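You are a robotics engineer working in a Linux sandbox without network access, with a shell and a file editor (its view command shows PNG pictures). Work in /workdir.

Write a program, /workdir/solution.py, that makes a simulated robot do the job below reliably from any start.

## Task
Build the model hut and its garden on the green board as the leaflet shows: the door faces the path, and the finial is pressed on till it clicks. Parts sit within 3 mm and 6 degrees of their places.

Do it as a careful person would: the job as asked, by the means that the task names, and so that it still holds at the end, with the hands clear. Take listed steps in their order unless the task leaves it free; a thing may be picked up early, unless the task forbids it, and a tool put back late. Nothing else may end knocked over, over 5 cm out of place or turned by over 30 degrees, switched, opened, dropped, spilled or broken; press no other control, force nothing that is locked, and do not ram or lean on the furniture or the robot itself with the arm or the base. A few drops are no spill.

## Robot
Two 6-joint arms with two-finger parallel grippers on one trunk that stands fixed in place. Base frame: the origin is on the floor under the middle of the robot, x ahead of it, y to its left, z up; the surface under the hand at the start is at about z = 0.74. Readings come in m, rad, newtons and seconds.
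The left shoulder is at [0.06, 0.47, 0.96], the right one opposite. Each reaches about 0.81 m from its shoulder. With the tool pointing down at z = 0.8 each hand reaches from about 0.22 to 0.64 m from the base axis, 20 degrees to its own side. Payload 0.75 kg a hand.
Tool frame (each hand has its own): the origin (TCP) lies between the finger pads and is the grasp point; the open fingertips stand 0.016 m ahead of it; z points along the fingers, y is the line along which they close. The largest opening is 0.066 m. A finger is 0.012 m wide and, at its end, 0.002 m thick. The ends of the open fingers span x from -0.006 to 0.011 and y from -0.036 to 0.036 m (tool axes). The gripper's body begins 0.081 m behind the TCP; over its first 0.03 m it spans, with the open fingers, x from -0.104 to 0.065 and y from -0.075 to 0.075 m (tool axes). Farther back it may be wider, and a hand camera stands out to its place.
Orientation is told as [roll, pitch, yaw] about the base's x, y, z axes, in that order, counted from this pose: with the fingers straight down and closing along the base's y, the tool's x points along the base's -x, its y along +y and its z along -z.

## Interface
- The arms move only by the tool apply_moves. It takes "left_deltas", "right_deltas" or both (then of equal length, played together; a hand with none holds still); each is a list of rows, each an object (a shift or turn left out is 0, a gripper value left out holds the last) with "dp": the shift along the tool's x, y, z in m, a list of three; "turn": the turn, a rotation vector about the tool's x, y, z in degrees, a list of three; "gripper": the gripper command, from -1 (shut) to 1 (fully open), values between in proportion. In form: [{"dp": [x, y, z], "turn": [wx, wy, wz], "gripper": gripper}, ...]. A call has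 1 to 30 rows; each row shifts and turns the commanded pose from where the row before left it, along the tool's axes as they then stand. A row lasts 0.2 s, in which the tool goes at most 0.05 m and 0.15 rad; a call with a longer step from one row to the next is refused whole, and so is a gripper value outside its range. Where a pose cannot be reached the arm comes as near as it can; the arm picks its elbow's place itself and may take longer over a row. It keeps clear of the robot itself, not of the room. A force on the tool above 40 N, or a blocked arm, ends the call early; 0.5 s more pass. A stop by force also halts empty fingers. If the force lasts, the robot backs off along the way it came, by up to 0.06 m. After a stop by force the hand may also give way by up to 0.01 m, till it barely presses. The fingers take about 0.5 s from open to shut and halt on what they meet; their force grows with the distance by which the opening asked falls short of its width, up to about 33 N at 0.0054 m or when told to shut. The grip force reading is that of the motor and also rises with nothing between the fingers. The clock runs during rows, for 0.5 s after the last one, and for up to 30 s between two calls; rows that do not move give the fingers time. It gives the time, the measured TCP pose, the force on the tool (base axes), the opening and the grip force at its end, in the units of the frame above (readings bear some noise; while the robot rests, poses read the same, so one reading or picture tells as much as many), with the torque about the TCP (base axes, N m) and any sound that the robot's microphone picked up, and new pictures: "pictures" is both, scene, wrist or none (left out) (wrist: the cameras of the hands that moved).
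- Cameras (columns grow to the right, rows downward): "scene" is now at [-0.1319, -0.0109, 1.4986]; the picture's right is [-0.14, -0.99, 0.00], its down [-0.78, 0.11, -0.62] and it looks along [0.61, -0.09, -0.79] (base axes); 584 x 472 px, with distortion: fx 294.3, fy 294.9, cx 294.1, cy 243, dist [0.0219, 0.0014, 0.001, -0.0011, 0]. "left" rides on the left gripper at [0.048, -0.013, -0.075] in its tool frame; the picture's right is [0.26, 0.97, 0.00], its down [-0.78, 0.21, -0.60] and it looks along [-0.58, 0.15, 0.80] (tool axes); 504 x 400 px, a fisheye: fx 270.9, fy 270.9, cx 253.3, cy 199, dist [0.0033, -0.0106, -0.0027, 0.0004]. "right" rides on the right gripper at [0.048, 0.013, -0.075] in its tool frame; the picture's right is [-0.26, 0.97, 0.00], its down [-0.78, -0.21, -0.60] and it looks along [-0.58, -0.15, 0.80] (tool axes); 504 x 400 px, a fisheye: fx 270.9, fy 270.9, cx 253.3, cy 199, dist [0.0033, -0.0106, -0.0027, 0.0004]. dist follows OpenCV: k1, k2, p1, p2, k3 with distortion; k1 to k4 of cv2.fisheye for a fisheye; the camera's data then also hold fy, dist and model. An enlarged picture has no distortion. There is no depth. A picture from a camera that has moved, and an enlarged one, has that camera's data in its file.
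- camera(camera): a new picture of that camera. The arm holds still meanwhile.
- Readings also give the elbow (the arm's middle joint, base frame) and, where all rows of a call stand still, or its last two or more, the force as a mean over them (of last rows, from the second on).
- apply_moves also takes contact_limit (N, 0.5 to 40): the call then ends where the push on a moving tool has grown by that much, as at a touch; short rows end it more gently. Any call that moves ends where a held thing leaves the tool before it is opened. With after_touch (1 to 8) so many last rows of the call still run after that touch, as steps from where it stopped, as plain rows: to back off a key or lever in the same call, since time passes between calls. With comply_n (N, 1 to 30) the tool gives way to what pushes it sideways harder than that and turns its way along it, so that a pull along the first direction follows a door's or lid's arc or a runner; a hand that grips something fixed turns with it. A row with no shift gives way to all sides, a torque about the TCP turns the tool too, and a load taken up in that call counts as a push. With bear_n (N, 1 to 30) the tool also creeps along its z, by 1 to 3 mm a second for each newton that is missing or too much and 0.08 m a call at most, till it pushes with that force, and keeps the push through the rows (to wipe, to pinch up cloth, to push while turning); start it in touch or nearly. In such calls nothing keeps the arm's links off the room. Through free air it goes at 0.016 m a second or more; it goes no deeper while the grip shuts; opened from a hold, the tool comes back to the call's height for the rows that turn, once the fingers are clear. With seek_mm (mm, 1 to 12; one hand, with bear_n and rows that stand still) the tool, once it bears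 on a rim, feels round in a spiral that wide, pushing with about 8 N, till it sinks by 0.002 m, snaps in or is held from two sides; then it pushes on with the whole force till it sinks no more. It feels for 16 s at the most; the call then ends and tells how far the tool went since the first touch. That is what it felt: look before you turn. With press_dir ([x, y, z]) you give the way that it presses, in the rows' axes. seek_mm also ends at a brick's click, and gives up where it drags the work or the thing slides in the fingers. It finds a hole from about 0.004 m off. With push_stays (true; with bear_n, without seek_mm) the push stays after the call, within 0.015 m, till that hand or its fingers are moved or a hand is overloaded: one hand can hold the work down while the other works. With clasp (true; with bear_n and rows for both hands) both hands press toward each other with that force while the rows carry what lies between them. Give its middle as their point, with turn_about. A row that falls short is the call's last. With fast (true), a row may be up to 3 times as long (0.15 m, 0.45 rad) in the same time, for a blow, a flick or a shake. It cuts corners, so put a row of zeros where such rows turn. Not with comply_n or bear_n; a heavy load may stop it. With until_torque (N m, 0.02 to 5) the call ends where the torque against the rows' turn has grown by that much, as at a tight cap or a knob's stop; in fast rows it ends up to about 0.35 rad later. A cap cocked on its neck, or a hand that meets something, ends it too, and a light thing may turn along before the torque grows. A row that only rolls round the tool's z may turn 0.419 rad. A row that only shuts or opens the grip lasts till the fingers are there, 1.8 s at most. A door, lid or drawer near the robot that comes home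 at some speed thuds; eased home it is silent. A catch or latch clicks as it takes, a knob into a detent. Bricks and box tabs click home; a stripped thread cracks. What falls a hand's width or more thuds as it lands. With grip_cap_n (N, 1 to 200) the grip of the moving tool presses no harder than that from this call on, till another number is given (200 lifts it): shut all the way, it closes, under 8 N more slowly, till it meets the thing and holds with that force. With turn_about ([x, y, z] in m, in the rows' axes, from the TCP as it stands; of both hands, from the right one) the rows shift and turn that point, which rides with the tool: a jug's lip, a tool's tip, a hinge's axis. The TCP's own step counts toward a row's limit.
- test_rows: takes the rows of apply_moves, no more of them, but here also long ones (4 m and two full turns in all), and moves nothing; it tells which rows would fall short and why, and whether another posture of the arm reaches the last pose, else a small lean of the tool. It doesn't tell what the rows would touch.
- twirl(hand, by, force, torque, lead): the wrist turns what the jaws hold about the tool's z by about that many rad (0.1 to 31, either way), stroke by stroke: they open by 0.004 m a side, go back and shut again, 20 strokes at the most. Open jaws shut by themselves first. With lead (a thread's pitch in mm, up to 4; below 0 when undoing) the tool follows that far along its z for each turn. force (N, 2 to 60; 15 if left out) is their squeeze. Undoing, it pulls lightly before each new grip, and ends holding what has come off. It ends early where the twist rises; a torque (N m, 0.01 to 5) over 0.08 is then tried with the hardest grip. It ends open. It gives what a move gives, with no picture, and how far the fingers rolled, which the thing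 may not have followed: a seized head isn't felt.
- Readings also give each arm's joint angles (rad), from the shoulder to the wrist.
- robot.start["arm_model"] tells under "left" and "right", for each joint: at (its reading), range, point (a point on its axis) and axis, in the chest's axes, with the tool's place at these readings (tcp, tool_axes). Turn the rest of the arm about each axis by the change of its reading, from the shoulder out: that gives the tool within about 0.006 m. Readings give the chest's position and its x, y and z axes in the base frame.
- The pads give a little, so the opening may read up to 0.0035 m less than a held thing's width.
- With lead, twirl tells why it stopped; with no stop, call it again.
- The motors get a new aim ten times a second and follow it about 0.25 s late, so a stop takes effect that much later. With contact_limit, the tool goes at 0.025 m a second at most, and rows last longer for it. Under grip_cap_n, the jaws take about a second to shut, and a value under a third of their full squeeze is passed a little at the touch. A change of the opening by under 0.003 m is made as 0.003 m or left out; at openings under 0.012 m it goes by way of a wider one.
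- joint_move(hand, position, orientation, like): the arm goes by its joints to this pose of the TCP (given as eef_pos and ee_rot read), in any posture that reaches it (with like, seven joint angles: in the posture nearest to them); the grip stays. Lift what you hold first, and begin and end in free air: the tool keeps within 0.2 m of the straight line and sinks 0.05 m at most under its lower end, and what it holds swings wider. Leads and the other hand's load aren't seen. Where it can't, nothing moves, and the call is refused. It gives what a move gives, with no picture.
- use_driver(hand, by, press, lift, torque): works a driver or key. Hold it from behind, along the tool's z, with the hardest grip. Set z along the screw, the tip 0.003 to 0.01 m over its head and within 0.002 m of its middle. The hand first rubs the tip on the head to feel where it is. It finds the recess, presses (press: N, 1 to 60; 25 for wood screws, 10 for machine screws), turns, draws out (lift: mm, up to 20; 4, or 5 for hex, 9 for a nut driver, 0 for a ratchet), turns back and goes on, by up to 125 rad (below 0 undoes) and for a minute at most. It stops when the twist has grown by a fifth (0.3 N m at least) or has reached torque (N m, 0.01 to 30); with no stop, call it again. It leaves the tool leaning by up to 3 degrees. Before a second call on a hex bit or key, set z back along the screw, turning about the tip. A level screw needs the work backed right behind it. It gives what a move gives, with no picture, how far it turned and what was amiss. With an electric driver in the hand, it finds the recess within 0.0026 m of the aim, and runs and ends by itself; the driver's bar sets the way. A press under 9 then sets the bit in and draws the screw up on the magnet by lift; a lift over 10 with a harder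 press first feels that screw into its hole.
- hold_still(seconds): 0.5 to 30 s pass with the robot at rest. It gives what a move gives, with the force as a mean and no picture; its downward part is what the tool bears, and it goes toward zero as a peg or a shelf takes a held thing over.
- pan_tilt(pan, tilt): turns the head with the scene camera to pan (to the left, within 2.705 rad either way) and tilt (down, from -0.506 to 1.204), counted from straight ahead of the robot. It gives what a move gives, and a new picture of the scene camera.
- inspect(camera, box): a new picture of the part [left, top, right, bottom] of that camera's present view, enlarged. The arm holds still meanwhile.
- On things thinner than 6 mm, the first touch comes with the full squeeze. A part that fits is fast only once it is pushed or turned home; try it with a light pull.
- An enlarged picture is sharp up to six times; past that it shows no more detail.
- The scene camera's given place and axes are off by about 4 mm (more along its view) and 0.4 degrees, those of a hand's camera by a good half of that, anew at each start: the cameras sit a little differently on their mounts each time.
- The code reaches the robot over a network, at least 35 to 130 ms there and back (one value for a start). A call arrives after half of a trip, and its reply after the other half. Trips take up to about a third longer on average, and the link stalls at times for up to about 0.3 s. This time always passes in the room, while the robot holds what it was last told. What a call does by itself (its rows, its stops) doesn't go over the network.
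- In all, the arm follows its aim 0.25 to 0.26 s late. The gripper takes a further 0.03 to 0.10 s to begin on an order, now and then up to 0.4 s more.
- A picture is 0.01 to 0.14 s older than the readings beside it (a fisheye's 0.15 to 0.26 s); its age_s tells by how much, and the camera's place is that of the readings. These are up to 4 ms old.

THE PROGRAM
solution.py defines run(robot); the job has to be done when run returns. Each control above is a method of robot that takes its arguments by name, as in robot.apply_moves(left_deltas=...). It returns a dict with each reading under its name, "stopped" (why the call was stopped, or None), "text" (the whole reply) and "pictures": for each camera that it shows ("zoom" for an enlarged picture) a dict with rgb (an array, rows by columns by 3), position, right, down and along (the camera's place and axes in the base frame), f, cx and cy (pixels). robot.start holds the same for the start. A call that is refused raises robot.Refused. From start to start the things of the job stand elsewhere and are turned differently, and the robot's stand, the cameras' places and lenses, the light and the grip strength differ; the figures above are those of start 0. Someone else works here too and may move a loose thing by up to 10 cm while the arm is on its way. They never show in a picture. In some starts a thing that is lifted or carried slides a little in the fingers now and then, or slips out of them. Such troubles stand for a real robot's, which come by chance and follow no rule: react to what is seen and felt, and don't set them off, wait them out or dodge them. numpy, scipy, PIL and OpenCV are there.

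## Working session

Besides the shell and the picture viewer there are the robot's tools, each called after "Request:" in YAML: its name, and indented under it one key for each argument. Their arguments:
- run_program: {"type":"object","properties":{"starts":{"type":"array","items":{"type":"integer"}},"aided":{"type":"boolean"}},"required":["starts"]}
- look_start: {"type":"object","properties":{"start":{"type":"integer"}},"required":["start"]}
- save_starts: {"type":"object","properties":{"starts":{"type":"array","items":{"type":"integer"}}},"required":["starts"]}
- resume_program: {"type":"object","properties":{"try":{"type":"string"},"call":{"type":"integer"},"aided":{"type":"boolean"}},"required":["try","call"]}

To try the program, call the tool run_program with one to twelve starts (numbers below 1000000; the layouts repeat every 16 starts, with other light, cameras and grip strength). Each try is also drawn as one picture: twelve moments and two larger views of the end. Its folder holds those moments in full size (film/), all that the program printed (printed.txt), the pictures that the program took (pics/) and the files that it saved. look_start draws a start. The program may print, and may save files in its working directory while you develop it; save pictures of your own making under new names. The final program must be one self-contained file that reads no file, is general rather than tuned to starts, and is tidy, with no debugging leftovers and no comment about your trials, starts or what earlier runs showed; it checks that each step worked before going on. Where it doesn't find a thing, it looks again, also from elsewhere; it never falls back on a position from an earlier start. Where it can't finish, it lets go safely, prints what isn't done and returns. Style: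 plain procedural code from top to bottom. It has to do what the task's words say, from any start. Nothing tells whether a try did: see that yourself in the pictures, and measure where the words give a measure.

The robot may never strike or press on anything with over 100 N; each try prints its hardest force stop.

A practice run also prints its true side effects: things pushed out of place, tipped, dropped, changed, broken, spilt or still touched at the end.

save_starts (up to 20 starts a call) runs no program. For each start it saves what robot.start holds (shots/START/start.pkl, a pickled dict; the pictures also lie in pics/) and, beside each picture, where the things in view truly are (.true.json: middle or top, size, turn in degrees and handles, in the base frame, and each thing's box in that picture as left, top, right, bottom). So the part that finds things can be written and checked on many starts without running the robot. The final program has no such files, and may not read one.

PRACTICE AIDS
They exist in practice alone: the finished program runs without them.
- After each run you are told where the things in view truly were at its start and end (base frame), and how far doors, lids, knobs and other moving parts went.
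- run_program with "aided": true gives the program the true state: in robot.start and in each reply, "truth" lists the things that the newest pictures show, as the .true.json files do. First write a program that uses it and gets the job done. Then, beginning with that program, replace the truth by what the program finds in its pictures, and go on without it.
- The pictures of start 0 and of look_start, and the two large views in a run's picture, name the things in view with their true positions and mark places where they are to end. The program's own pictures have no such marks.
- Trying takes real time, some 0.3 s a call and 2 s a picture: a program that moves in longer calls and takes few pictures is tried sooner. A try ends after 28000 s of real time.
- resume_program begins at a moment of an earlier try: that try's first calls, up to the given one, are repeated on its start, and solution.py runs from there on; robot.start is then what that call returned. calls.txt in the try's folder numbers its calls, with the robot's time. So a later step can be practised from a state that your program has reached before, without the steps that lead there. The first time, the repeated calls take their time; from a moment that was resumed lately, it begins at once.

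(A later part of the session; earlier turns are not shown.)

```bash
cd /workdir; cat > dev/tile.py <<'E'
import sys,cv2,numpy as np
# usage: tile.py out cols scale files...
out,cols,sc=sys.argv[1],int(sys.argv[2]),float(sys.argv[3])
ims=[]
for f in sys.argv[4:]:
    im=cv2.imread(f); im=cv2.resize(im,None,fx=sc,fy=sc,interpolation=cv2.INTER_CUBIC if sc>1 else cv2.INTER_AREA)
    cv2.putText(im,f.split('/')[-1][:-4],(3,14),0,0.5,(0,0,255),1)
    ims.append(im)
H=max(i.shape[0] for i in ims);W=max(i.shape[1] for i in ims)
ims=[cv2.copyMakeBorder(i,0,H-i.shape[0],0,W-i.shape[1],cv2.BORDER_CONSTANT) for i in ims]
while len(ims)%cols: ims.append(np.zeros_like(ims[0]))
cv2.imwrite(out,np.vstack([np.hstack(ims[i:i+cols]) for i in range(0,len(ims),cols)]))
E
P=runs/002_start0/pics; python3 dev/tile.py dev/m.png 2 1.3 $P/00[5678]_zoom.png;  python3 dev/tile.py dev/m2.png 2 1.3 $P/004_zoom.png $P/009_zoom.png $P/01[01]_zoom.png
```

```text
(no output)
```

View /workdir/dev/m.png

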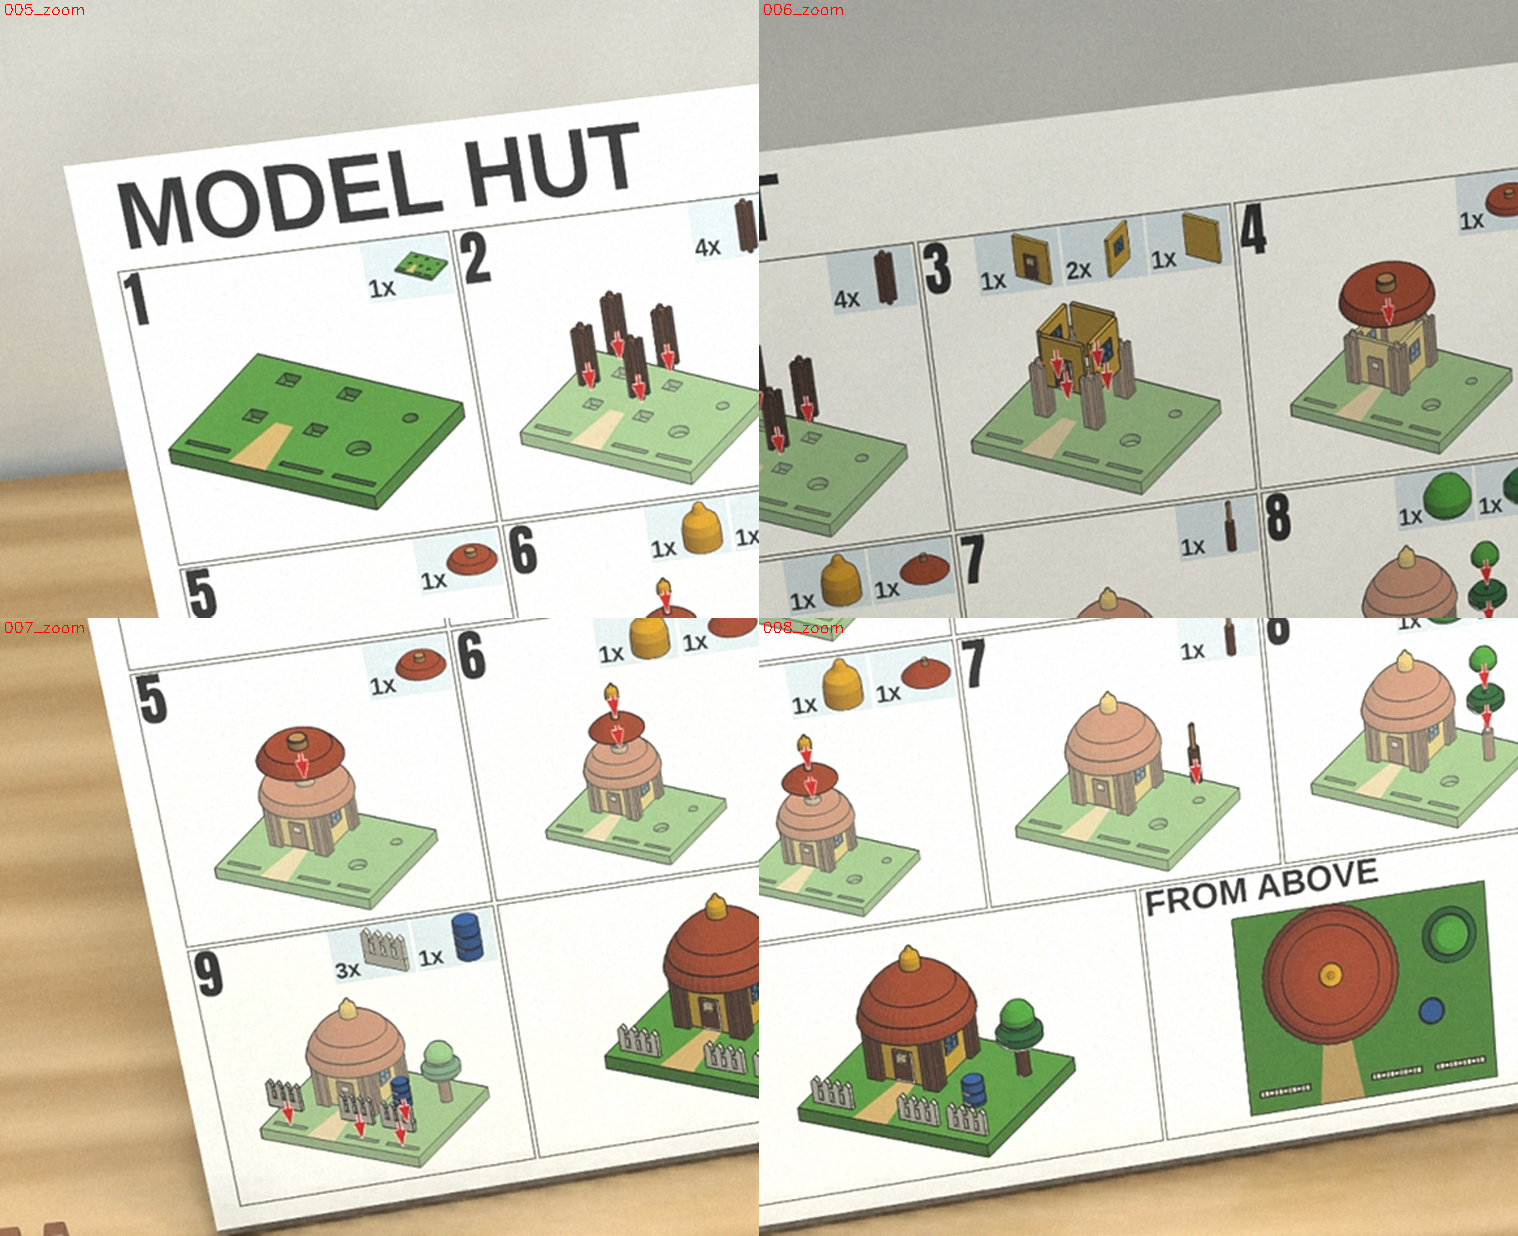

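View /workdir/dev/m2.png

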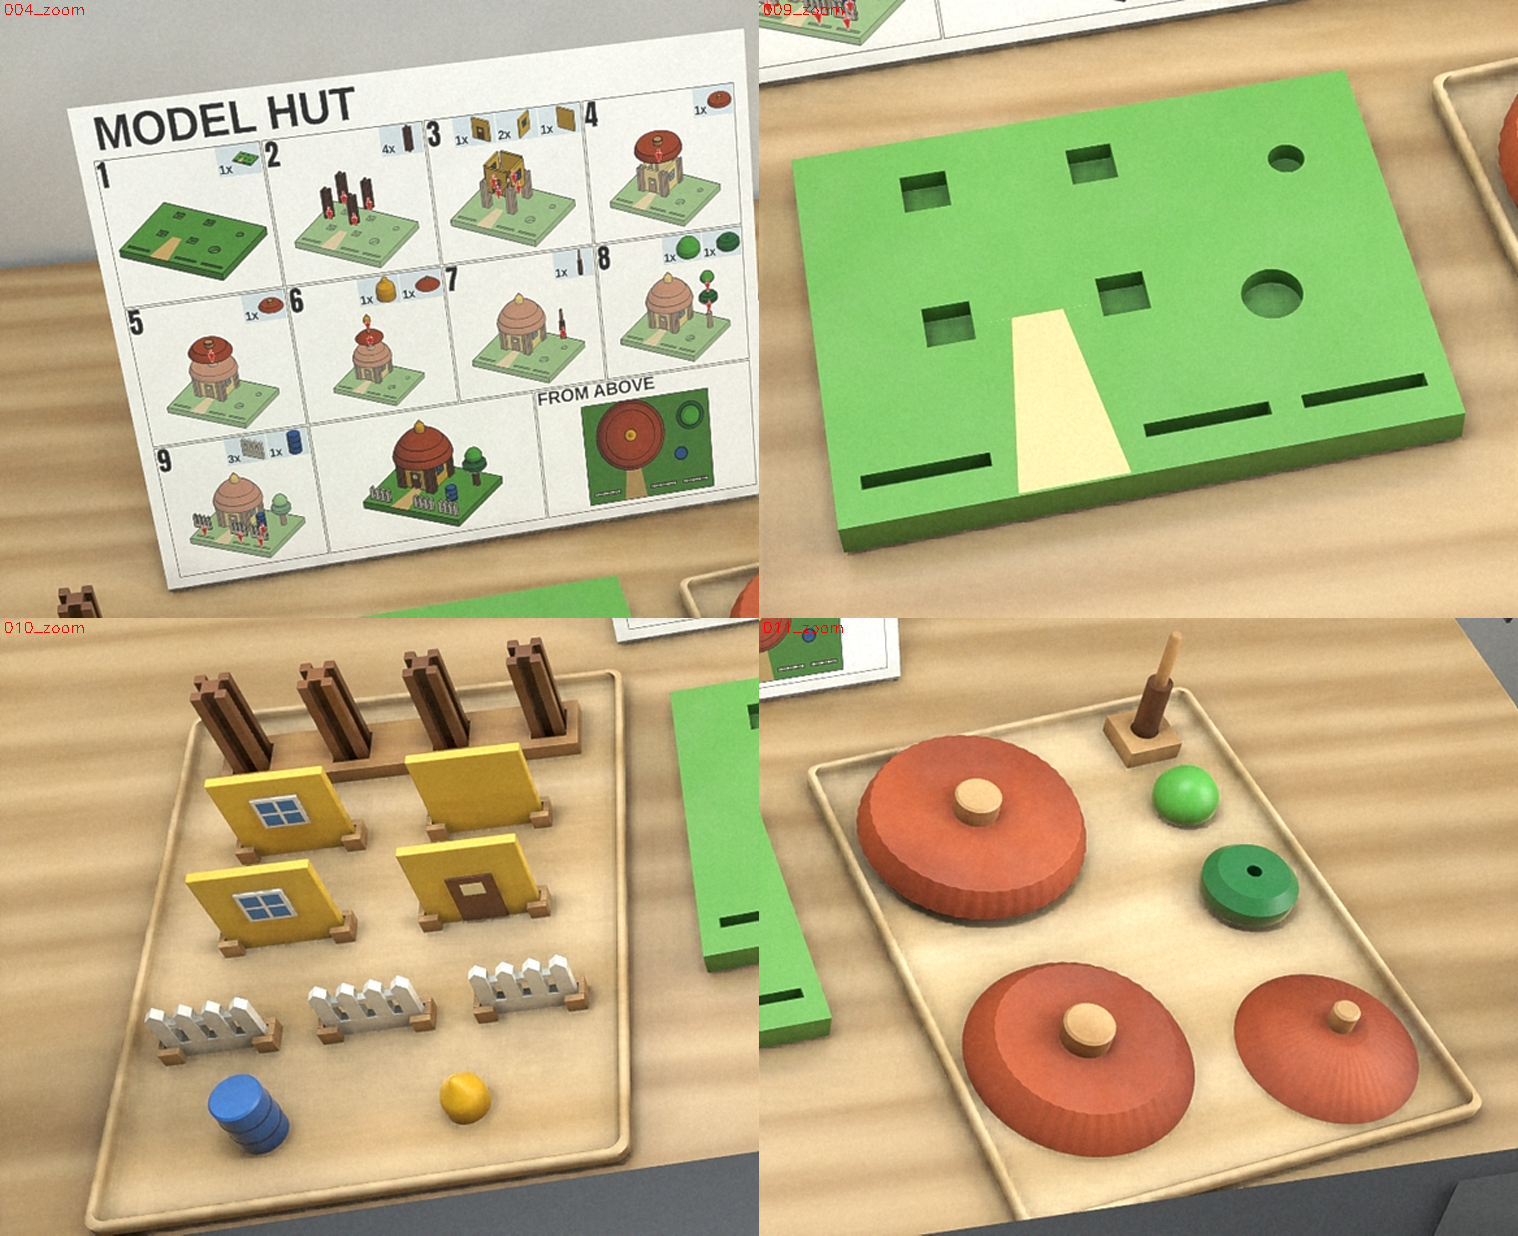

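```bash
cd /workdir; python3 - <<'E'
import pickle,numpy as np
for s in range(16):
    r=pickle.load(open(f'shots/{s}/start.pkl','rb'))
    p=r['pictures']
    print(s,r['chest position'],r['arm_model']['left']['point'][1],r['arm_model']['right']['point'][1],r['head pan, tilt'],r['left_eef_pos'],r['right_eef_pos'])
    print('    ',p['scene']['position'],p['scene']['f'],p['scene']['rgb'].shape,p['left']['f'],p['left']['model'],p['left']['rgb'].shape,p['right']['f'],p['right']['model'])
    from scipy.spatial.transform import Rotation as Rot
    for h in ['left','right']:
        R=Rot.from_euler('xyz',r[h+'_ee_rot']).as_matrix()@np.diag([-1.,1,-1])
        print('       ',h,(R.T@(p[h]['position']-r[h+'_eef_pos'])).round(4),(R.T@p[h]['along']).round(3),(R.T@p[h]['right']).round(3))
E
```

```text
0 [-0.0002, -0.0, 0.9599] [0.06, 0.47, 0.0] [0.06, -0.47, 0.0] [-0.145, 0.906] [0.2673, 0.1095, 1.0686] [0.3199, -0.1488, 1.0542]
     [-0.1319 -0.0109  1.4986] 294.3 (472, 584, 3) 270.9 fisheye (400, 504, 3) 270.9 fisheye
        left [ 0.0476 -0.0127 -0.0762] [-0.577  0.152  0.802] [0.256 0.967 0.001]
        right [ 0.0479  0.0126 -0.0764] [-0.577 -0.153  0.803] [-0.257  0.966 -0.001]
1 [-0.0, 0.0002, 0.96] [0.06, 0.47, 0.0] [0.06, -0.47, 0.0] [-0.155, 0.768] [0.3933, 0.2681, 1.0619] [0.3382, -0.0986, 1.0252]
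     [-0.125  -0.0129  1.5096] 238.4 (472, 584, 3) 270.9 fisheye (400, 504, 3) 270.9 fisheye
        left [ 0.0475 -0.0125 -0.0765] [-0.578  0.153  0.802] [ 0.256  0.967 -0.   ]
        right [ 0.0479  0.0124 -0.0769] [-0.577 -0.154  0.802] [-0.257  0.966  0.   ]
2 [-0.0001, -0.0, 0.9598] [0.06, 0.47, 0.0] [0.06, -0.47, 0.0] [0.131, 0.784] [0.3641, 0.2916, 0.9899] [0.352, -0.0178, 0.9785]
     [-0.1255  0.0108  1.5082] 231.5 (472, 584, 3) 270.9 fisheye (400, 504, 3) 270.9 fisheye
        left [ 0.0476 -0.0124 -0.0759] [-0.576  0.153  0.803] [0.257 0.967 0.   ]
        right [ 0.0477  0.0122 -0.0766] [-0.577 -0.153  0.803] [-0.256  0.967  0.001]
3 [0.0, -0.0, 0.9601] [0.06, 0.47, 0.0] [0.06, -0.47, 0.0] [-0.211, 0.967] [0.3295, 0.1255, 1.0028] [0.279, -0.0749, 1.0752]
     [-0.1363 -0.0152  1.4941] 247.1 (472, 584, 3) 270.9 fisheye (400, 504, 3) 270.9 fisheye
        left [ 0.0474 -0.0127 -0.0759] [-0.576  0.152  0.803] [0.256 0.967 0.   ]
        right [ 0.048   0.0124 -0.0768] [-0.576 -0.152  0.803] [-0.255  0.967  0.001]
4 [0.0, -0.0001, 0.9601] [0.06, 0.47, 0.0] [0.06, -0.47, 0.0] [-0.005, 0.949] [0.4365, 0.3489, 0.9798] [0.35, -0.0378, 0.9807]
     [-1.3350e-01 -4.0000e-04  1.4954e+00] 283.5 (472, 584, 3) 270.9 fisheye (400, 504, 3) 270.9 fisheye
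        left [ 0.0477 -0.0127 -0.0757] [-0.579  0.153  0.801] [0.256 0.967 0.001]
        right [ 0.048   0.0126 -0.0766] [-0.577 -0.153  0.802] [-0.257  0.966 -0.   ]
5 [-0.0001, -0.0001, 0.9602] [0.06, 0.47, 0.0] [0.06, -0.47, 0.0] [0.099, 1.042] [0.3851, 0.2714, 1.0215] [0.2848, -0.047, 1.0418]
     [-0.1397  0.0067  1.4889] 298.9 (472, 584, 3) 270.9 fisheye (400, 504, 3) 270.9 fisheye
        left [ 0.0474 -0.0128 -0.0765] [-0.578  0.154  0.801] [ 0.258  0.966 -0.001]
        right [ 0.0478  0.0125 -0.0769] [-0.579 -0.153  0.801] [-0.256  0.967 -0.   ]
6 [-0.0001, 0.0001, 0.9601] [0.06, 0.47, 0.0] [0.06, -0.47, 0.0] [-0.016, 0.986] [0.3612, 0.2097, 1.0549] [0.2857, -0.0398, 1.0505]
     [-1.3580e-01 -1.1000e-03  1.4927e+00] 278.2 (472, 584, 3) 270.9 fisheye (400, 504, 3) 270.9 fisheye
        left [ 0.0479 -0.0122 -0.0759] [-0.577  0.149  0.803] [0.256 0.967 0.004]
        right [ 0.0474  0.0125 -0.0765] [-0.577 -0.156  0.802] [-0.256  0.967  0.004]
7 [-0.0, -0.0001, 0.9599] [0.06, 0.47, 0.0] [0.06, -0.47, 0.0] [-0.003, 0.885] [0.3653, 0.2027, 1.0033] [0.2819, -0.0622, 1.0557]
     [-1.2980e-01 -3.0000e-04  1.5003e+00] 226.2 (472, 584, 3) 270.9 fisheye (400, 504, 3) 270.9 fisheye
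        left [ 0.0476 -0.0125 -0.0759] [-0.577  0.154  0.802] [ 0.257  0.966 -0.   ]
        right [ 0.0477  0.0124 -0.0762] [-0.578 -0.152  0.802] [-0.255  0.967 -0.001]
8 [-0.0001, 0.0002, 0.9601] [0.06, 0.47, 0.0] [0.06, -0.47, 0.0] [-0.066, 0.712] [0.3311, 0.2955, 1.0848] [0.3449, -0.0703, 0.9758]
     [-0.1218 -0.0058  1.5144] 244.5 (472, 584, 3) 270.9 fisheye (400, 504, 3) 270.9 fisheye
        left [ 0.0476 -0.0127 -0.0758] [-0.577  0.152  0.803] [ 0.255  0.967 -0.   ]
        right [ 0.0478  0.0128 -0.0762] [-0.576 -0.153  0.803] [-0.256  0.967  0.   ]
9 [-0.0002, 0.0001, 0.96] [0.06, 0.47, 0.0] [0.06, -0.47, 0.0] [-0.145, 0.756] [0.275, 0.0885, 1.0724] [0.3197, -0.1505, 1.0316]
     [-0.1243 -0.012   1.5105] 253.4 (472, 584, 3) 270.9 fisheye (400, 504, 3) 270.9 fisheye
        left [ 0.0475 -0.0126 -0.0759] [-0.578  0.151  0.802] [0.255 0.967 0.001]
        right [ 0.048   0.0123 -0.0767] [-0.577 -0.154  0.802] [-0.258  0.966  0.   ]
10 [-0.0001, 0.0001, 0.96] [0.06, 0.47, 0.0] [0.06, -0.47, 0.0] [0.065, 0.862] [0.4077, 0.2378, 0.997] [0.3416, -0.0867, 0.9921]
     [-0.1288  0.0052  1.502 ] 237.7 (472, 584, 3) 270.9 fisheye (400, 504, 3) 270.9 fisheye
        left [ 0.0475 -0.0126 -0.0763] [-0.576  0.153  0.803] [ 0.256  0.967 -0.001]
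        right [ 0.0482  0.0121 -0.0773] [-0.577 -0.152  0.803] [-0.257  0.966 -0.001]
11 [0.0, -0.0001, 0.9604] [0.06, 0.47, 0.0] [0.06, -0.47, 0.0] [0.051, 0.892] [0.3529, 0.3491, 0.9878] [0.3499, -0.0378, 0.9865]
     [-0.1304  0.0038  1.4996] 260.9 (472, 584, 3) 270.9 fisheye (400, 504, 3) 270.9 fisheye
        left [ 0.0476 -0.0126 -0.0758] [-0.577  0.151  0.803] [0.255 0.967 0.001]
        right [ 0.0475  0.0129 -0.0767] [-0.577 -0.154  0.802] [-0.257  0.966  0.001]
12 [0.0001, -0.0001, 0.96] [0.06, 0.47, 0.0] [0.06, -0.47, 0.0] [0.023, 0.998] [0.3877, 0.4148, 1.0462] [0.3519, -0.0021, 0.9536]
     [-0.1366  0.0015  1.4919] 269.2 (472, 584, 3) 270.9 fisheye (400, 504, 3) 270.9 fisheye
        left [ 0.0477 -0.0125 -0.0767] [-0.577  0.154  0.802] [ 0.256  0.967 -0.001]
        right [ 0.048   0.0124 -0.0767] [-0.576 -0.152  0.803] [-0.256  0.967 -0.001]
13 [0.0002, -0.0001, 0.9599] [0.06, 0.47, 0.0] [0.06, -0.47, 0.0] [-0.122, 1.04] [0.3287, 0.1282, 1.0553] [0.3202, -0.1482, 1.0263]
     [-0.1397 -0.0082  1.489 ] 248.8 (472, 584, 3) 270.9 fisheye (400, 504, 3) 270.9 fisheye
        left [ 0.0471 -0.0129 -0.0762] [-0.575  0.153  0.804] [ 0.257  0.966 -0.001]
        right [ 0.0477  0.0123 -0.0769] [-0.576 -0.153  0.803] [-0.256  0.967  0.   ]
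14 [-0.0, -0.0001, 0.96] [0.06, 0.47, 0.0] [0.06, -0.47, 0.0] [-0.024, 0.85] [0.4599, 0.3219, 0.9909] [0.3457, -0.0685, 1.0353]
     [-0.128 -0.002  1.503] 297.6 (472, 584, 3) 270.9 fisheye (400, 504, 3) 270.9 fisheye
        left [ 0.0475 -0.0124 -0.0761] [-0.576  0.152  0.803] [0.257 0.967 0.002]
        right [ 0.0477  0.0123 -0.0765] [-0.577 -0.154  0.802] [-0.256  0.967  0.002]
15 [-0.0001, 0.0, 0.96] [0.06, 0.47, 0.0] [0.06, -0.47, 0.0] [0.08, 0.972] [0.3647, 0.3323, 1.0306] [0.3515, -0.0214, 0.9809]
     [-0.1352  0.0058  1.4937] 291.8 (472, 584, 3) 270.9 fisheye (400, 504, 3) 270.9 fisheye
        left [ 0.048  -0.0127 -0.0762] [-0.576  0.154  0.803] [ 0.256  0.967 -0.001]
        right [ 0.0475  0.0129 -0.0767] [-0.576 -0.15   0.804] [-0.254  0.967 -0.002]
```

```bash
cd /workdir; cat > dev/xlib.py <<'E'
import numpy as np, cv2, pickle, time
from scipy.spatial.transform import Rotation as Rot
R0=np.diag([-1.,1.,-1.])
SH={'left':np.array([0.06,0.47,0.96]),'right':np.array([0.06,-0.47,0.96])}
def pose(r,h):
    return np.array(r[h+'_eef_pos']), Rot.from_euler('xyz',r[h+'_ee_rot']).as_matrix()@R0
def ori(yaw=0,tilt=0):
    # tilt>0: fingers point to heading yaw, camera underneath
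    return Rot.from_euler('xyz',[0,-tilt,yaw],degrees=True).as_matrix()@R0
def rows(p0,Ra,p1,Rb,step=0.04):
    rv=Rot.from_matrix(Ra.T@Rb).as_rotvec()
    n=int(max(1,np.ceil(np.linalg.norm(p1-p0)/step),np.ceil(np.linalg.norm(rv)/0.13)))
    out=[];R=Ra
    for i in range(n):
        out.append({'dp':list(R.T@(p1-p0)/n),'turn':list(np.degrees(rv/n))})
        R=R@Rot.from_rotvec(rv/n).as_matrix()
    return out
class X:
    def __init__(s,robot):
        s.robot=robot; s.r=robot.start; s.cmd={h:pose(s.r,h) for h in SH}; s.log=[]; s.n=0
    def go(s,h,p,R=None,wait=1,step=0.04,show=True,**kw):
        p0,Ra=s.cmd[h]; R=Ra if R is None else R; p=np.array(p,float)
        t=time.time()
        s.r=s.robot.apply_moves(**{h+'_deltas':rows(p0,Ra,p,R,step)+[{}]*wait},**kw); s.n+=1
        s.cmd[h]=(p,R)
        if show: s.show(h,time.time()-t)
    def grip(s,h,g,n=4,**kw):
        s.r=s.robot.apply_moves(**{h+'_deltas':[{'gripper':g}]+[{}]*n},**kw); s.n+=1; s.show(h)
    def show(s,h,dt=0):
        p,R=s.cmd[h]; pm,Rm=pose(s.r,h)
        print(s.n,'t',s.r['t'],h,'cmd',p.round(4),'err mm',((pm-p)*1e3).round(1),'deg',np.degrees(Rot.from_matrix(Rm@R.T).as_rotvec()).round(2),'F',s.r[h+'_force'],'w',s.r[h+'_gripper_width'],s.r[h+'_grasp_force'],s.r['stopped'],'real %.1f'%dt)
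    def pic(s,cam,box=None,tag=''):
        t=time.time()
        z=s.robot.camera(camera=cam) if box is None else s.robot.inspect(camera=cam,box=list(box))
        s.n+=1
        pc=list(z['pictures'].values())[0]
        print(s.n,'pic',cam,box,tag,z['text'],'real %.1f'%(time.time()-t))
        s.log.append({'n':s.n,'cam':cam,'box':box,'tag':tag,'pic':pc,'r':{k:v for k,v in s.r.items() if k!='pictures'}})
        return pc
    def save(s):
        pickle.dump(s.log,open('log.pkl','wb'))
E
cat > dev/e2.py <<'E'
def run(robot):
    x=X(robot)
    x.go('left',[0.3,0.4,1.08],ori())
    x.go('right',[0.3,-0.45,1.08],ori())
    x.pic('scene',[230,210,335,290],'board')
    # the board from the right hand
    for p,y,t in [([0.42,-0.07,0.88],0,0),([0.42,-0.07,0.85],45,0),([0.44,-0.02,0.86],50,30),([0.44,-0.02,0.88],-130,-30),([0.44,-0.02,0.88],-90,-40),([0.44,-0.02,0.88],-90,0),([0.40,-0.05,0.95],0,-20)]:
        x.go('right',p,ori(y,t),wait=2)
        x.pic('right',None,'board')
        x.pic('right',[52,40,452,360],'board')
    # small steps
    p=np.array([0.44,-0.05,0.85]); x.go('right',p,ori(45,20),wait=2)
    x.pic('right',None,'step')
    for ax in range(3):
        for d in [1,1,1,1,1,1,-1,-1,-1,-1,-1,-1,-1,-1,-1,-1,-1,-1]:
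            p=p.copy();p[ax]+=d*0.001
            x.go('right',p,wait=1)
            x.pic('right',None,'step') if d>0 or x.n%3==0 else None
    x.save()
E
cat dev/xlib.py dev/e2.py > solution.py
```

```text
(no output)
```

Request:
run_program:
  starts: [0]

```text
start 0: the program ran to its end; ended at 84 s after 116 calls; force stops 0; side effects: none; picture: runs/003_start0/film.png
truly, at the start (base frame, m): green garden board middle [0.44, -0.047, 0.75], turned -86.0 degrees; grooved corner post middle [0.52, 0.345, 0.784], turned -90.0 degrees; grooved corner post middle [0.52, 0.285, 0.784], turned -90.0 degrees; grooved corner post middle [0.52, 0.225, 0.784], turned -90.0 degrees; grooved corner post middle [0.52, 0.165, 0.784], turned -90.0 degrees; plain wall panel middle [0.455, 0.2, 0.779], turned -90.0 degrees; window wall panel middle [0.39, 0.31, 0.779], turned -90.0 degrees; window wall panel middle [0.455, 0.31, 0.779], turned -90.0 degrees; door wall panel middle [0.39, 0.2, 0.779], turned -90.0 degrees; large roof tier middle [0.476, -0.301, 0.765], turned -83.0 degrees; medium roof tier middle [0.312, -0.317, 0.761], turned -83.0 degrees; small roof tier middle [0.296, -0.456, 0.763], turned -83.0 degrees; tree trunk middle [0.538, -0.434, 0.791], turned -83.0 degrees; wide tree crown middle [0.406, -0.452, 0.756], turned -83.0 degrees; small tree crown middle [0.482, -0.441, 0.758], turned -83.0 degrees; rain barrel middle [0.27, 0.31, 0.765], turned -90.0 degrees
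truly, at the end (base frame, m): green garden board middle [0.44, -0.047, 0.75], turned -86.0 degrees; grooved corner post middle [0.52, 0.345, 0.784], turned -90.0 degrees; grooved corner post middle [0.52, 0.285, 0.784], turned -90.0 degrees; grooved corner post middle [0.52, 0.225, 0.784], turned -90.0 degrees; grooved corner post middle [0.52, 0.165, 0.784], turned -90.0 degrees; plain wall panel middle [0.455, 0.2, 0.779], turned -90.0 degrees; window wall panel middle [0.39, 0.31, 0.779], turned -90.0 degrees; window wall panel middle [0.455, 0.31, 0.779], turned -90.0 degrees; door wall panel middle [0.39, 0.2, 0.779], turned -90.0 degrees; large roof tier middle [0.476, -0.301, 0.765], turned -83.0 degrees; medium roof tier middle [0.312, -0.317, 0.761], turned -83.0 degrees; small roof tier middle [0.296, -0.456, 0.763], turned -83.0 degrees; tree trunk middle [0.538, -0.434, 0.791], turned -83.0 degrees; wide tree crown middle [0.406, -0.452, 0.756], turned -83.0 degrees; small tree crown middle [0.482, -0.441, 0.758], turned -83.0 degrees; rain barrel middle [0.27, 0.31, 0.765], turned -90.0 degrees
ken real 0.6
93 t 70.0 right cmd [ 0.434 -0.056  0.854] err mm [  9.3 -12.8 -24.2] deg [ -4.25  -3.42 -14.2 ] F [6.9, 8.0, -6.9] w 0.066 0.0 None real 0.3
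94 pic right None step taken real 0.6
95 t 71.1 right cmd [ 0.434 -0.056  0.855] err mm [  9.6 -12.3 -23.7] deg [ -4.05  -3.48 -14.17] F [10.0, 11.7, -6.5] w 0.066 0.0 None real 0.3
96 pic right None step taken real 0.6
97 t 72.1 right cmd [ 0.434 -0.056  0.856] err mm [  9.5 -13.  -23.7] deg [ -4.25  -3.42 -14.2 ] F [6.8, 9.4, -7.1] w 0.066 0.0 None real 0.3
98 pic right None step taken real 0.8
99 t 73.1 right cmd [ 0.434 -0.056  0.855] err mm [  9.5 -13.  -22.5] deg [ -4.21  -3.54 -14.16] F [6.3, 8.2, -4.4] w 0.066 0.0 None real 0.3
100 pic right None step taken real 0.6
101 t 74.2 right cmd [ 0.434 -0.056  0.854] err mm [  9.5 -12.9 -21.2] deg [ -4.21  -3.54 -14.16] F [3.9, 5.2, -4.1] w 0.066 0.1 None real 0.3
102 t 75.1 right cmd [ 0.434 -0.056  0.853] err mm [  9.8 -12.5 -20.2] deg [ -4.05  -3.56 -14.13] F [7.2, 7.7, -2.9] w 0.066 0.1 None real 0.3
103 pic right None step taken real 0.7
104 t 76.2 right cmd [ 0.434 -0.056  0.852] err mm [ 10.  -12.1 -18.9] deg [ -3.86  -3.63 -14.16] F [6.0, 7.0, -2.8] w 0.066 0.1 None real 0.3
105 t 77.1 right cmd [ 0.434 -0.056  0.851] err mm [ 10.1 -12.1 -17.8] deg [ -3.86  -3.63 -14.16] F [5.3, 6.3, -2.4] w 0.066 0.1 None real 0.3
106 pic right None step taken real 0.7
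107 t 78.2 right cmd [ 0.434 -0.056  0.85 ] err mm [ 10.1 -12.  -16.6] deg [ -3.83  -3.67 -14.16] F [4.6, 6.2, -1.7] w 0.066 0.1 None real 0.3
108 t 79.1 right cmd [ 0.434 -0.056  0.849] err mm [ 10.2 -11.8 -15.6] deg [ -3.67  -3.69 -14.13] F [2.6, 3.7, -0.6] w 0.066 0.3 None real 0.3
109 pic right None step taken real 0.6
110 t 80.2 right cmd [ 0.434 -0.056  0.848] err mm [ 11.2 -11.6 -14.4] deg [ -3.6   -3.78 -14.19] F [2.0, 4.2, -1.1] w 0.066 0.0 None real 0.3
111 t 81.1 right cmd [ 0.434 -0.056  0.847] err mm [ 11.5 -11.2 -13.2] deg [ -3.37  -3.89 -14.16] F [3.4, 3.3, 1.0] w 0.066 0.1 None real 0.3
112 pic right None step taken real 0.7
113 t 82.2 right cmd [ 0.434 -0.056  0.846] err mm [ 11.5 -11.3 -12.3] deg [ -3.37  -3.89 -14.16] F [1.7, 3.2, 1.6] w 0.066 0.0 None real 0.2
114 t 83.1 right cmd [ 0.434 -0.056  0.845] err mm [ 12.1 -11.1 -11.2] deg [ -3.25  -4.02 -14.05] F [2.7, 2.9, 2.2] w 0.066 0.1 None real 0.4
115 pic right None step taken real 0.6
116 t 84.2 right cmd [ 0.434 -0.056  0.844] err mm [ 12.4 -11.  -10.2] deg [ -3.18  -4.03 -14.15] F [0.5, 0.6, 2.3] w 0.066 0.0 None real 0.3
```

```bash
cd /workdir; ls runs; cat runs/003*/printed.txt
```

```text
002_start0
003_start0
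1 t 2.4 left cmd [0.3  0.4  1.08] err mm [ 3.2 -1.8 -2.6] deg [-0.57  0.17  0.  ] F [8.9, -3.5, 4.6] w 0.066 0.1 None real 0.7
2 t 4.8 right cmd [ 0.3  -0.45  1.08] err mm [ 2.2 -1.8 -0.2] deg [0.52 0.17 0.23] F [9.9, 1.0, 3.9] w 0.066 0.0 None real 0.7
3 pic scene [230, 210, 335, 290] board 5.57 times; it has an f, cx and cy of its own real 0.6
4 t 8.2 right cmd [ 0.42 -0.07  0.88] err mm [ 0.9 -0.4  4.9] deg [0.17 0.11 0.11] F [-12.1, -13.7, -0.5] w 0.066 0.0 None real 0.9
5 pic right None board taken real 0.8
6 pic right [52, 40, 452, 360] board 0.85 times; it has an f, cx and cy of its own real 0.7
7 t 10.8 right cmd [ 0.42 -0.07  0.85] err mm [2.3 1.6 4.5] deg [ 0.65 -0.25 -0.42] F [1.8, 1.9, 3.8] w 0.066 0.0 None real 0.7
8 pic right None board taken real 0.8
9 pic right [52, 40, 452, 360] board 0.85 times; it has an f, cx and cy of its own real 0.6
10 t 13.0 right cmd [ 0.44 -0.02  0.86] err mm [  0.5  -1.2 -12.2] deg [-1.23  0.91 -0.27] F [12.8, 13.7, -3.9] w 0.066 0.1 None real 0.5
11 pic right None board taken real 0.7
12 pic right [52, 40, 452, 360] board 0.85 times; it has an f, cx and cy of its own real 0.6
13 t 18.7 right cmd [ 0.44 -0.02  0.88] err mm [ -2.5  -2.4 -14.8] deg [-2.11 -0.14  4.03] F [1.1, 1.9, -7.3] w 0.066 0.0 None real 1.5
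14 pic right None board taken real 0.7
15 pic right [52, 40, 452, 360] board 0.85 times; it has an f, cx and cy of its own real 0.5
16 t 21.0 right cmd [ 0.44 -0.02  0.88] err mm [ 0.1 -1.   0.9] deg [-0.5  -0.85  2.5 ] F [-12.2, -8.9, 2.0] w 0.066 0.0 None real 0.6
17 pic right None board taken real 0.6
18 pic right [52, 40, 452, 360] board 0.85 times; it has an f, cx and cy of its own real 0.5
19 t 23.3 right cmd [ 0.44 -0.02  0.88] err mm [1.5 0.3 0.9] deg [-0.38 -0.7   2.91] F [-11.8, -14.6, -0.8] w 0.066 0.1 None real 0.6
20 pic right None board taken real 0.7
21 pic right [52, 40, 452, 360] board 0.85 times; it has an f, cx and cy of its own real 0.6
22 t 26.4 right cmd [ 0.4  -0.05  0.95] err mm [  8.7   3.2 -12.7] deg [ -3.24  -4.09 -14.14] F [-8.3, -7.0, 0.2] w 0.066 0.0 None real 0.8
23 pic right None board taken real 0.7
24 pic right [52, 40, 452, 360] board 0.85 times; it has an f, cx and cy of its own real 0.5
25 t 29.1 right cmd [ 0.44 -0.05  0.85] err mm [ 13.6 -16.6 -23. ] deg [ -4.29  -3.12 -14.81] F [11.9, 13.8, -3.9] w 0.066 0.0 None real 0.6
26 pic right None step taken real 0.6
27 t 30.1 right cmd [ 0.441 -0.05   0.85 ] err mm [ 12.5 -16.5 -22.8] deg [ -4.21  -3.21 -14.59] F [6.5, 7.1, -5.7] w 0.066 0.0 None real 0.2
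28 pic right None step taken real 0.6
29 t 31.3 right cmd [ 0.442 -0.05   0.85 ] err mm [ 11.6 -16.5 -22.5] deg [ -4.29  -3.28 -14.57] F [6.4, 9.7, -5.1] w 0.066 0.1 None real 0.2
30 pic right None step taken real 0.5
31 t 32.3 right cmd [ 0.443 -0.05   0.85 ] err mm [ 10.6 -16.4 -22. ] deg [ -4.29  -3.28 -14.57] F [7.5, 7.9, -4.6] w 0.066 0.1 None real 0.3
32 pic right None step taken real 0.6
33 t 33.4 right cmd [ 0.444 -0.05   0.85 ] err mm [  9.7 -16.4 -21.7] deg [ -4.24  -3.26 -14.32] F [3.6, 4.9, -4.0] w 0.066 0.0 None real 0.3
34 pic right None step taken real 0.6
35 t 34.4 right cmd [ 0.445 -0.05   0.85 ] err mm [  9.  -16.4 -21.6] deg [ -4.32  -3.33 -14.25] F [-0.5, 0.0, -3.9] w 0.066 0.1 None real 0.2
36 pic right None step taken real 0.5
37 t 35.5 right cmd [ 0.446 -0.05   0.85 ] err mm [  9.7 -17.7 -21.3] deg [ -4.32  -3.33 -14.13] F [1.5, 1.1, -4.3] w 0.066 0.1 None real 0.2
38 pic right None step taken real 0.5
39 t 36.5 right cmd [ 0.445 -0.05   0.85 ] err mm [ 10.9 -17.6 -21. ] deg [ -4.24  -3.42 -14.14] F [2.2, 2.9, -3.5] w 0.066 0.0 None real 0.2
40 pic right None step taken real 0.6
41 t 37.5 right cmd [ 0.444 -0.05   0.85 ] err mm [ 11.7 -17.4 -20.6] deg [ -4.25  -3.42 -14.25] F [5.5, 5.5, -3.6] w 0.066 0.0 None real 0.2
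42 t 38.5 right cmd [ 0.443 -0.05   0.85 ] err mm [ 12.8 -17.4 -20.4] deg [ -4.25  -3.42 -14.25] F [6.3, 7.6, -4.3] w 0.066 0.0 None real 0.3
43 pic right None step taken real 0.6
44 t 39.6 right cmd [ 0.442 -0.05   0.85 ] err mm [ 12.8 -16.2 -20.2] deg [ -4.06  -3.4  -14.43] F [7.3, 8.6, -2.3] w 0.066 0.0 None real 0.3
45 t 40.5 right cmd [ 0.441 -0.05   0.85 ] err mm [ 12.7 -15.9 -20.4] deg [ -4.06  -3.39 -14.54] F [10.4, 11.4, -3.6] w 0.066 0.0 None real 0.2
46 pic right None step taken real 0.6
47 t 41.6 right cmd [ 0.44 -0.05  0.85] err mm [ 12.8 -15.5 -20.6] deg [ -4.06  -3.39 -14.54] F [9.9, 11.7, -2.6] w 0.066 0.1 None real 0.3
48 t 42.5 right cmd [ 0.439 -0.05   0.85 ] err mm [ 13.8 -15.6 -20.5] deg [ -4.06  -3.39 -14.54] F [8.9, 11.0, -3.5] w 0.066 0.0 None real 0.4
49 pic right None step taken real 0.6
50 t 43.6 right cmd [ 0.438 -0.05   0.85 ] err mm [ 14.1 -15.1 -20.7] deg [ -4.09  -3.35 -14.43] F [9.8, 11.7, -3.7] w 0.066 0.0 None real 0.3
51 t 44.5 right cmd [ 0.437 -0.05   0.85 ] err mm [ 13.6 -15.4 -22. ] deg [ -4.17  -3.34 -14.44] F [8.1, 9.7, -4.9] w 0.066 0.0 None real 0.2
52 pic right None step taken real 0.6
53 t 45.6 right cmd [ 0.436 -0.05   0.85 ] err mm [ 13.7 -15.4 -22.4] deg [ -4.17  -3.34 -14.44] F [11.2, 13.0, -4.7] w 0.066 0.0 None real 0.2
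54 t 46.6 right cmd [ 0.435 -0.05   0.85 ] err mm [ 13.8 -15.1 -22.9] deg [ -4.17  -3.34 -14.44] F [10.8, 12.9, -5.2] w 0.066 0.0 None real 0.2
55 pic right None step taken real 0.6
56 t 47.6 right cmd [ 0.434 -0.05   0.85 ] err mm [ 13.5 -15.1 -23.4] deg [ -4.32  -3.33 -14.36] F [11.1, 14.6, -5.1] w 0.066 0.1 None real 0.3
57 t 48.6 right cmd [ 0.434 -0.049  0.85 ] err mm [ 13.1 -15.7 -23.1] deg [ -4.32  -3.33 -14.36] F [3.9, 6.2, -5.4] w 0.066 0.1 None real 1.9
58 pic right None step taken real 0.6
59 t 49.6 right cmd [ 0.434 -0.048  0.85 ] err mm [ 13.1 -16.2 -22.9] deg [ -4.25  -3.41 -14.37] F [-0.6, -1.3, -4.8] w 0.066 0.0 None real 0.3
60 pic right None step taken real 0.6
61 t 50.6 right cmd [ 0.434 -0.047  0.85 ] err mm [ 13.1 -15.6 -21. ] deg [ -4.05  -3.48 -14.22] F [-1.8, -4.5, -3.2] w 0.066 0.1 None real 0.3
62 pic right None step taken real 0.6
63 t 51.7 right cmd [ 0.434 -0.046  0.85 ] err mm [ 13.6 -15.4 -19.2] deg [ -4.03  -3.6  -14.36] F [-3.3, -4.6, -2.9] w 0.066 0.1 None real 0.3
64 pic right None step taken real 0.9
65 t 52.8 right cmd [ 0.434 -0.045  0.85 ] err mm [ 15.  -14.3 -16.3] deg [ -3.72  -3.8  -14.34] F [-5.8, -7.5, -1.1] w 0.066 0.1 None real 0.3
66 pic right None step taken real 0.6
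67 t 53.8 right cmd [ 0.434 -0.044  0.85 ] err mm [ 15.1 -15.1 -16.1] deg [ -3.68  -3.84 -14.34] F [-5.7, -6.8, -1.3] w 0.066 0.1 None real 0.3
68 pic right None step taken real 0.6
69 t 54.8 right cmd [ 0.434 -0.045  0.85 ] err mm [ 15.1 -14.  -15.9] deg [ -3.68  -3.84 -14.34] F [-5.7, -6.5, -1.2] w 0.066 0.2 None real 0.3
70 pic right None step taken real 0.6
71 t 55.9 right cmd [ 0.434 -0.046  0.85 ] err mm [ 15.2 -12.9 -15.8] deg [ -3.68  -3.84 -14.34] F [1.0, 0.7, -1.4] w 0.066 0.1 None real 0.3
72 t 56.9 right cmd [ 0.434 -0.047  0.85 ] err mm [ 14.3 -12.8 -17.2] deg [ -3.72  -3.8  -14.34] F [6.6, 9.6, -1.4] w 0.066 0.1 None real 0.3
73 pic right None step taken real 0.8
74 t 57.9 right cmd [ 0.434 -0.048  0.85 ] err mm [ 13.6 -12.5 -18.6] deg [ -3.95  -3.69 -14.25] F [8.2, 10.4, -1.8] w 0.066 0.1 None real 0.3
75 t 58.9 right cmd [ 0.434 -0.049  0.85 ] err mm [ 12.3 -13.1 -20.9] deg [ -4.1   -3.52 -14.24] F [9.2, 12.6, -3.3] w 0.066 0.1 None real 0.3
76 pic right None step taken real 0.6
77 t 59.9 right cmd [ 0.434 -0.05   0.85 ] err mm [ 11.7 -12.7 -21.6] deg [ -4.13  -3.47 -14.18] F [11.2, 14.1, -4.0] w 0.066 0.1 None real 0.3
78 t 60.9 right cmd [ 0.434 -0.051  0.85 ] err mm [ 10.8 -13.1 -23.4] deg [ -4.32  -3.33 -14.13] F [11.9, 14.3, -4.8] w 0.066 0.0 None real 0.3
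79 pic right None step taken real 0.6
80 t 61.9 right cmd [ 0.434 -0.052  0.85 ] err mm [ 10.3 -13.2 -22.9] deg [ -4.32  -3.33 -14.13] F [11.5, 14.5, -5.8] w 0.066 0.2 None real 0.3
81 t 62.9 right cmd [ 0.434 -0.053  0.85 ] err mm [ 10.3 -12.3 -22.8] deg [ -4.32  -3.33 -14.13] F [10.5, 14.0, -5.7] w 0.066 0.0 None real 0.5
82 pic right None step taken real 0.6
83 t 63.9 right cmd [ 0.434 -0.054  0.85 ] err mm [  9.8 -12.9 -23.1] deg [ -4.28  -3.3  -14.11] F [12.0, 13.9, -6.0] w 0.066 0.0 None real 0.3
84 t 64.9 right cmd [ 0.434 -0.055  0.85 ] err mm [  9.3 -13.1 -23.4] deg [ -4.28  -3.3  -14.11] F [11.5, 14.9, -4.7] w 0.066 0.1 None real 0.3
85 pic right None step taken real 0.6
86 t 65.9 right cmd [ 0.434 -0.056  0.85 ] err mm [  9.3 -12.1 -23.2] deg [ -4.28  -3.3  -14.11] F [11.1, 13.5, -5.4] w 0.066 0.1 None real 0.3
87 t 66.9 right cmd [ 0.434 -0.056  0.851] err mm [  9.3 -12.2 -24. ] deg [ -4.16  -3.35 -14.16] F [10.9, 12.7, -5.6] w 0.066 0.1 None real 0.3
88 pic right None step taken real 0.6
89 t 67.9 right cmd [ 0.434 -0.056  0.852] err mm [  9.7 -12.  -24. ] deg [ -4.09  -3.44 -14.16] F [8.4, 11.0, -7.2] w 0.066 0.0 None real 0.4
90 pic right None step taken real 0.6
91 t 69.0 right cmd [ 0.434 -0.056  0.853] err mm [  9.6 -12.3 -24.6] deg [ -4.2   -3.39 -14.18] F [7.4, 9.1, -6.5] w 0.066 0.1 None real 0.3
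92 pic right None step taken real 0.6
93 t 70.0 right cmd [ 0.434 -0.056  0.854] err mm [  9.3 -12.8 -24.2] deg [ -4.25  -3.42 -14.2 ] F [6.9, 8.0, -6.9] w 0.066 0.0 None real 0.3
94 pic right None step taken real 0.6
95 t 71.1 right cmd [ 0.434 -0.056  0.855] err mm [  9.6 -12.3 -23.7] deg [ -4.05  -3.48 -14.17] F [10.0, 11.7, -6.5] w 0.066 0.0 None real 0.3
96 pic right None step taken real 0.6
97 t 72.1 right cmd [ 0.434 -0.056  0.856] err mm [  9.5 -13.  -23.7] deg [ -4.25  -3.42 -14.2 ] F [6.8, 9.4, -7.1] w 0.066 0.0 None real 0.3
98 pic right None step taken real 0.8
99 t 73.1 right cmd [ 0.434 -0.056  0.855] err mm [  9.5 -13.  -22.5] deg [ -4.21  -3.54 -14.16] F [6.3, 8.2, -4.4] w 0.066 0.0 None real 0.3
100 pic right None step taken real 0.6
101 t 74.2 right cmd [ 0.434 -0.056  0.854] err mm [  9.5 -12.9 -21.2] deg [ -4.21  -3.54 -14.16] F [3.9, 5.2, -4.1] w 0.066 0.1 None real 0.3
102 t 75.1 right cmd [ 0.434 -0.056  0.853] err mm [  9.8 -12.5 -20.2] deg [ -4.05  -3.56 -14.13] F [7.2, 7.7, -2.9] w 0.066 0.1 None real 0.3
103 pic right None step taken real 0.7
104 t 76.2 right cmd [ 0.434 -0.056  0.852] err mm [ 10.  -12.1 -18.9] deg [ -3.86  -3.63 -14.16] F [6.0, 7.0, -2.8] w 0.066 0.1 None real 0.3
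105 t 77.1 right cmd [ 0.434 -0.056  0.851] err mm [ 10.1 -12.1 -17.8] deg [ -3.86  -3.63 -14.16] F [5.3, 6.3, -2.4] w 0.066 0.1 None real 0.3
106 pic right None step taken real 0.7
107 t 78.2 right cmd [ 0.434 -0.056  0.85 ] err mm [ 10.1 -12.  -16.6] deg [ -3.83  -3.67 -14.16] F [4.6, 6.2, -1.7] w 0.066 0.1 None real 0.3
108 t 79.1 right cmd [ 0.434 -0.056  0.849] err mm [ 10.2 -11.8 -15.6] deg [ -3.67  -3.69 -14.13] F [2.6, 3.7, -0.6] w 0.066 0.3 None real 0.3
109 pic right None step taken real 0.6
110 t 80.2 right cmd [ 0.434 -0.056  0.848] err mm [ 11.2 -11.6 -14.4] deg [ -3.6   -3.78 -14.19] F [2.0, 4.2, -1.1] w 0.066 0.0 None real 0.3
111 t 81.1 right cmd [ 0.434 -0.056  0.847] err mm [ 11.5 -11.2 -13.2] deg [ -3.37  -3.89 -14.16] F [3.4, 3.3, 1.0] w 0.066 0.1 None real 0.3
112 pic right None step taken real 0.7
113 t 82.2 right cmd [ 0.434 -0.056  0.846] err mm [ 11.5 -11.3 -12.3] deg [ -3.37  -3.89 -14.16] F [1.7, 3.2, 1.6] w 0.066 0.0 None real 0.2
114 t 83.1 right cmd [ 0.434 -0.056  0.845] err mm [ 12.1 -11.1 -11.2] deg [ -3.25  -4.02 -14.05] F [2.7, 2.9, 2.2] w 0.066 0.1 None real 0.4
115 pic right None step taken real 0.6
116 t 84.2 right cmd [ 0.434 -0.056  0.844] err mm [ 12.4 -11.  -10.2] deg [ -3.18  -4.03 -14.15] F [0.5, 0.6, 2.3] w 0.066 0.0 None real 0.3
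```

```bash
cd /workdir; P=runs/003_start0/pics; ls runs/003_start0; python3 dev/tile.py dev/m.png 4 1.0 $P/005_right.png $P/006_zoom.png $P/008_right.png $P/009_zoom.png $P/011_right.png $P/012_zoom.png $P/014_right.png $P/015_zoom.png $P/017_right.png $P/018_zoom.png $P/020_right.png $P/021_zoom.png; cat $P/006_zoom.json
```

```text
calls.txt
film
film.png
log.pkl
pics
printed.txt
solution.py[ WARN:0@0.010] global loadsave.cpp:275 findDecoder imread_('runs/003_start0/pics/005_right.png'): can't open/read file: check file path/integrity
Traceback (most recent call last):
  File "/workdir/dev/tile.py", line 6, in <module>
    im=cv2.imread(f); im=cv2.resize(im,None,fx=sc,fy=sc,interpolation=cv2.INTER_CUBIC if sc>1 else cv2.INTER_AREA)
                         ~~~~~~~~~~^^^^^^^^^^^^^^^^^^^^^^^^^^^^^^^^^^^^^^^^^^^^^^^^^^^^^^^^^^^^^^^^^^^^^^^^^^^^^^^
cv2.error: OpenCV(4.12.0) /io/opencv/modules/imgproc/src/resize.cpp:4208: error: (-215:Assertion failed) !ssize.empty() in function 'resize'

cat: runs/003_start0/pics/006_zoom.json: No such file or directory
```

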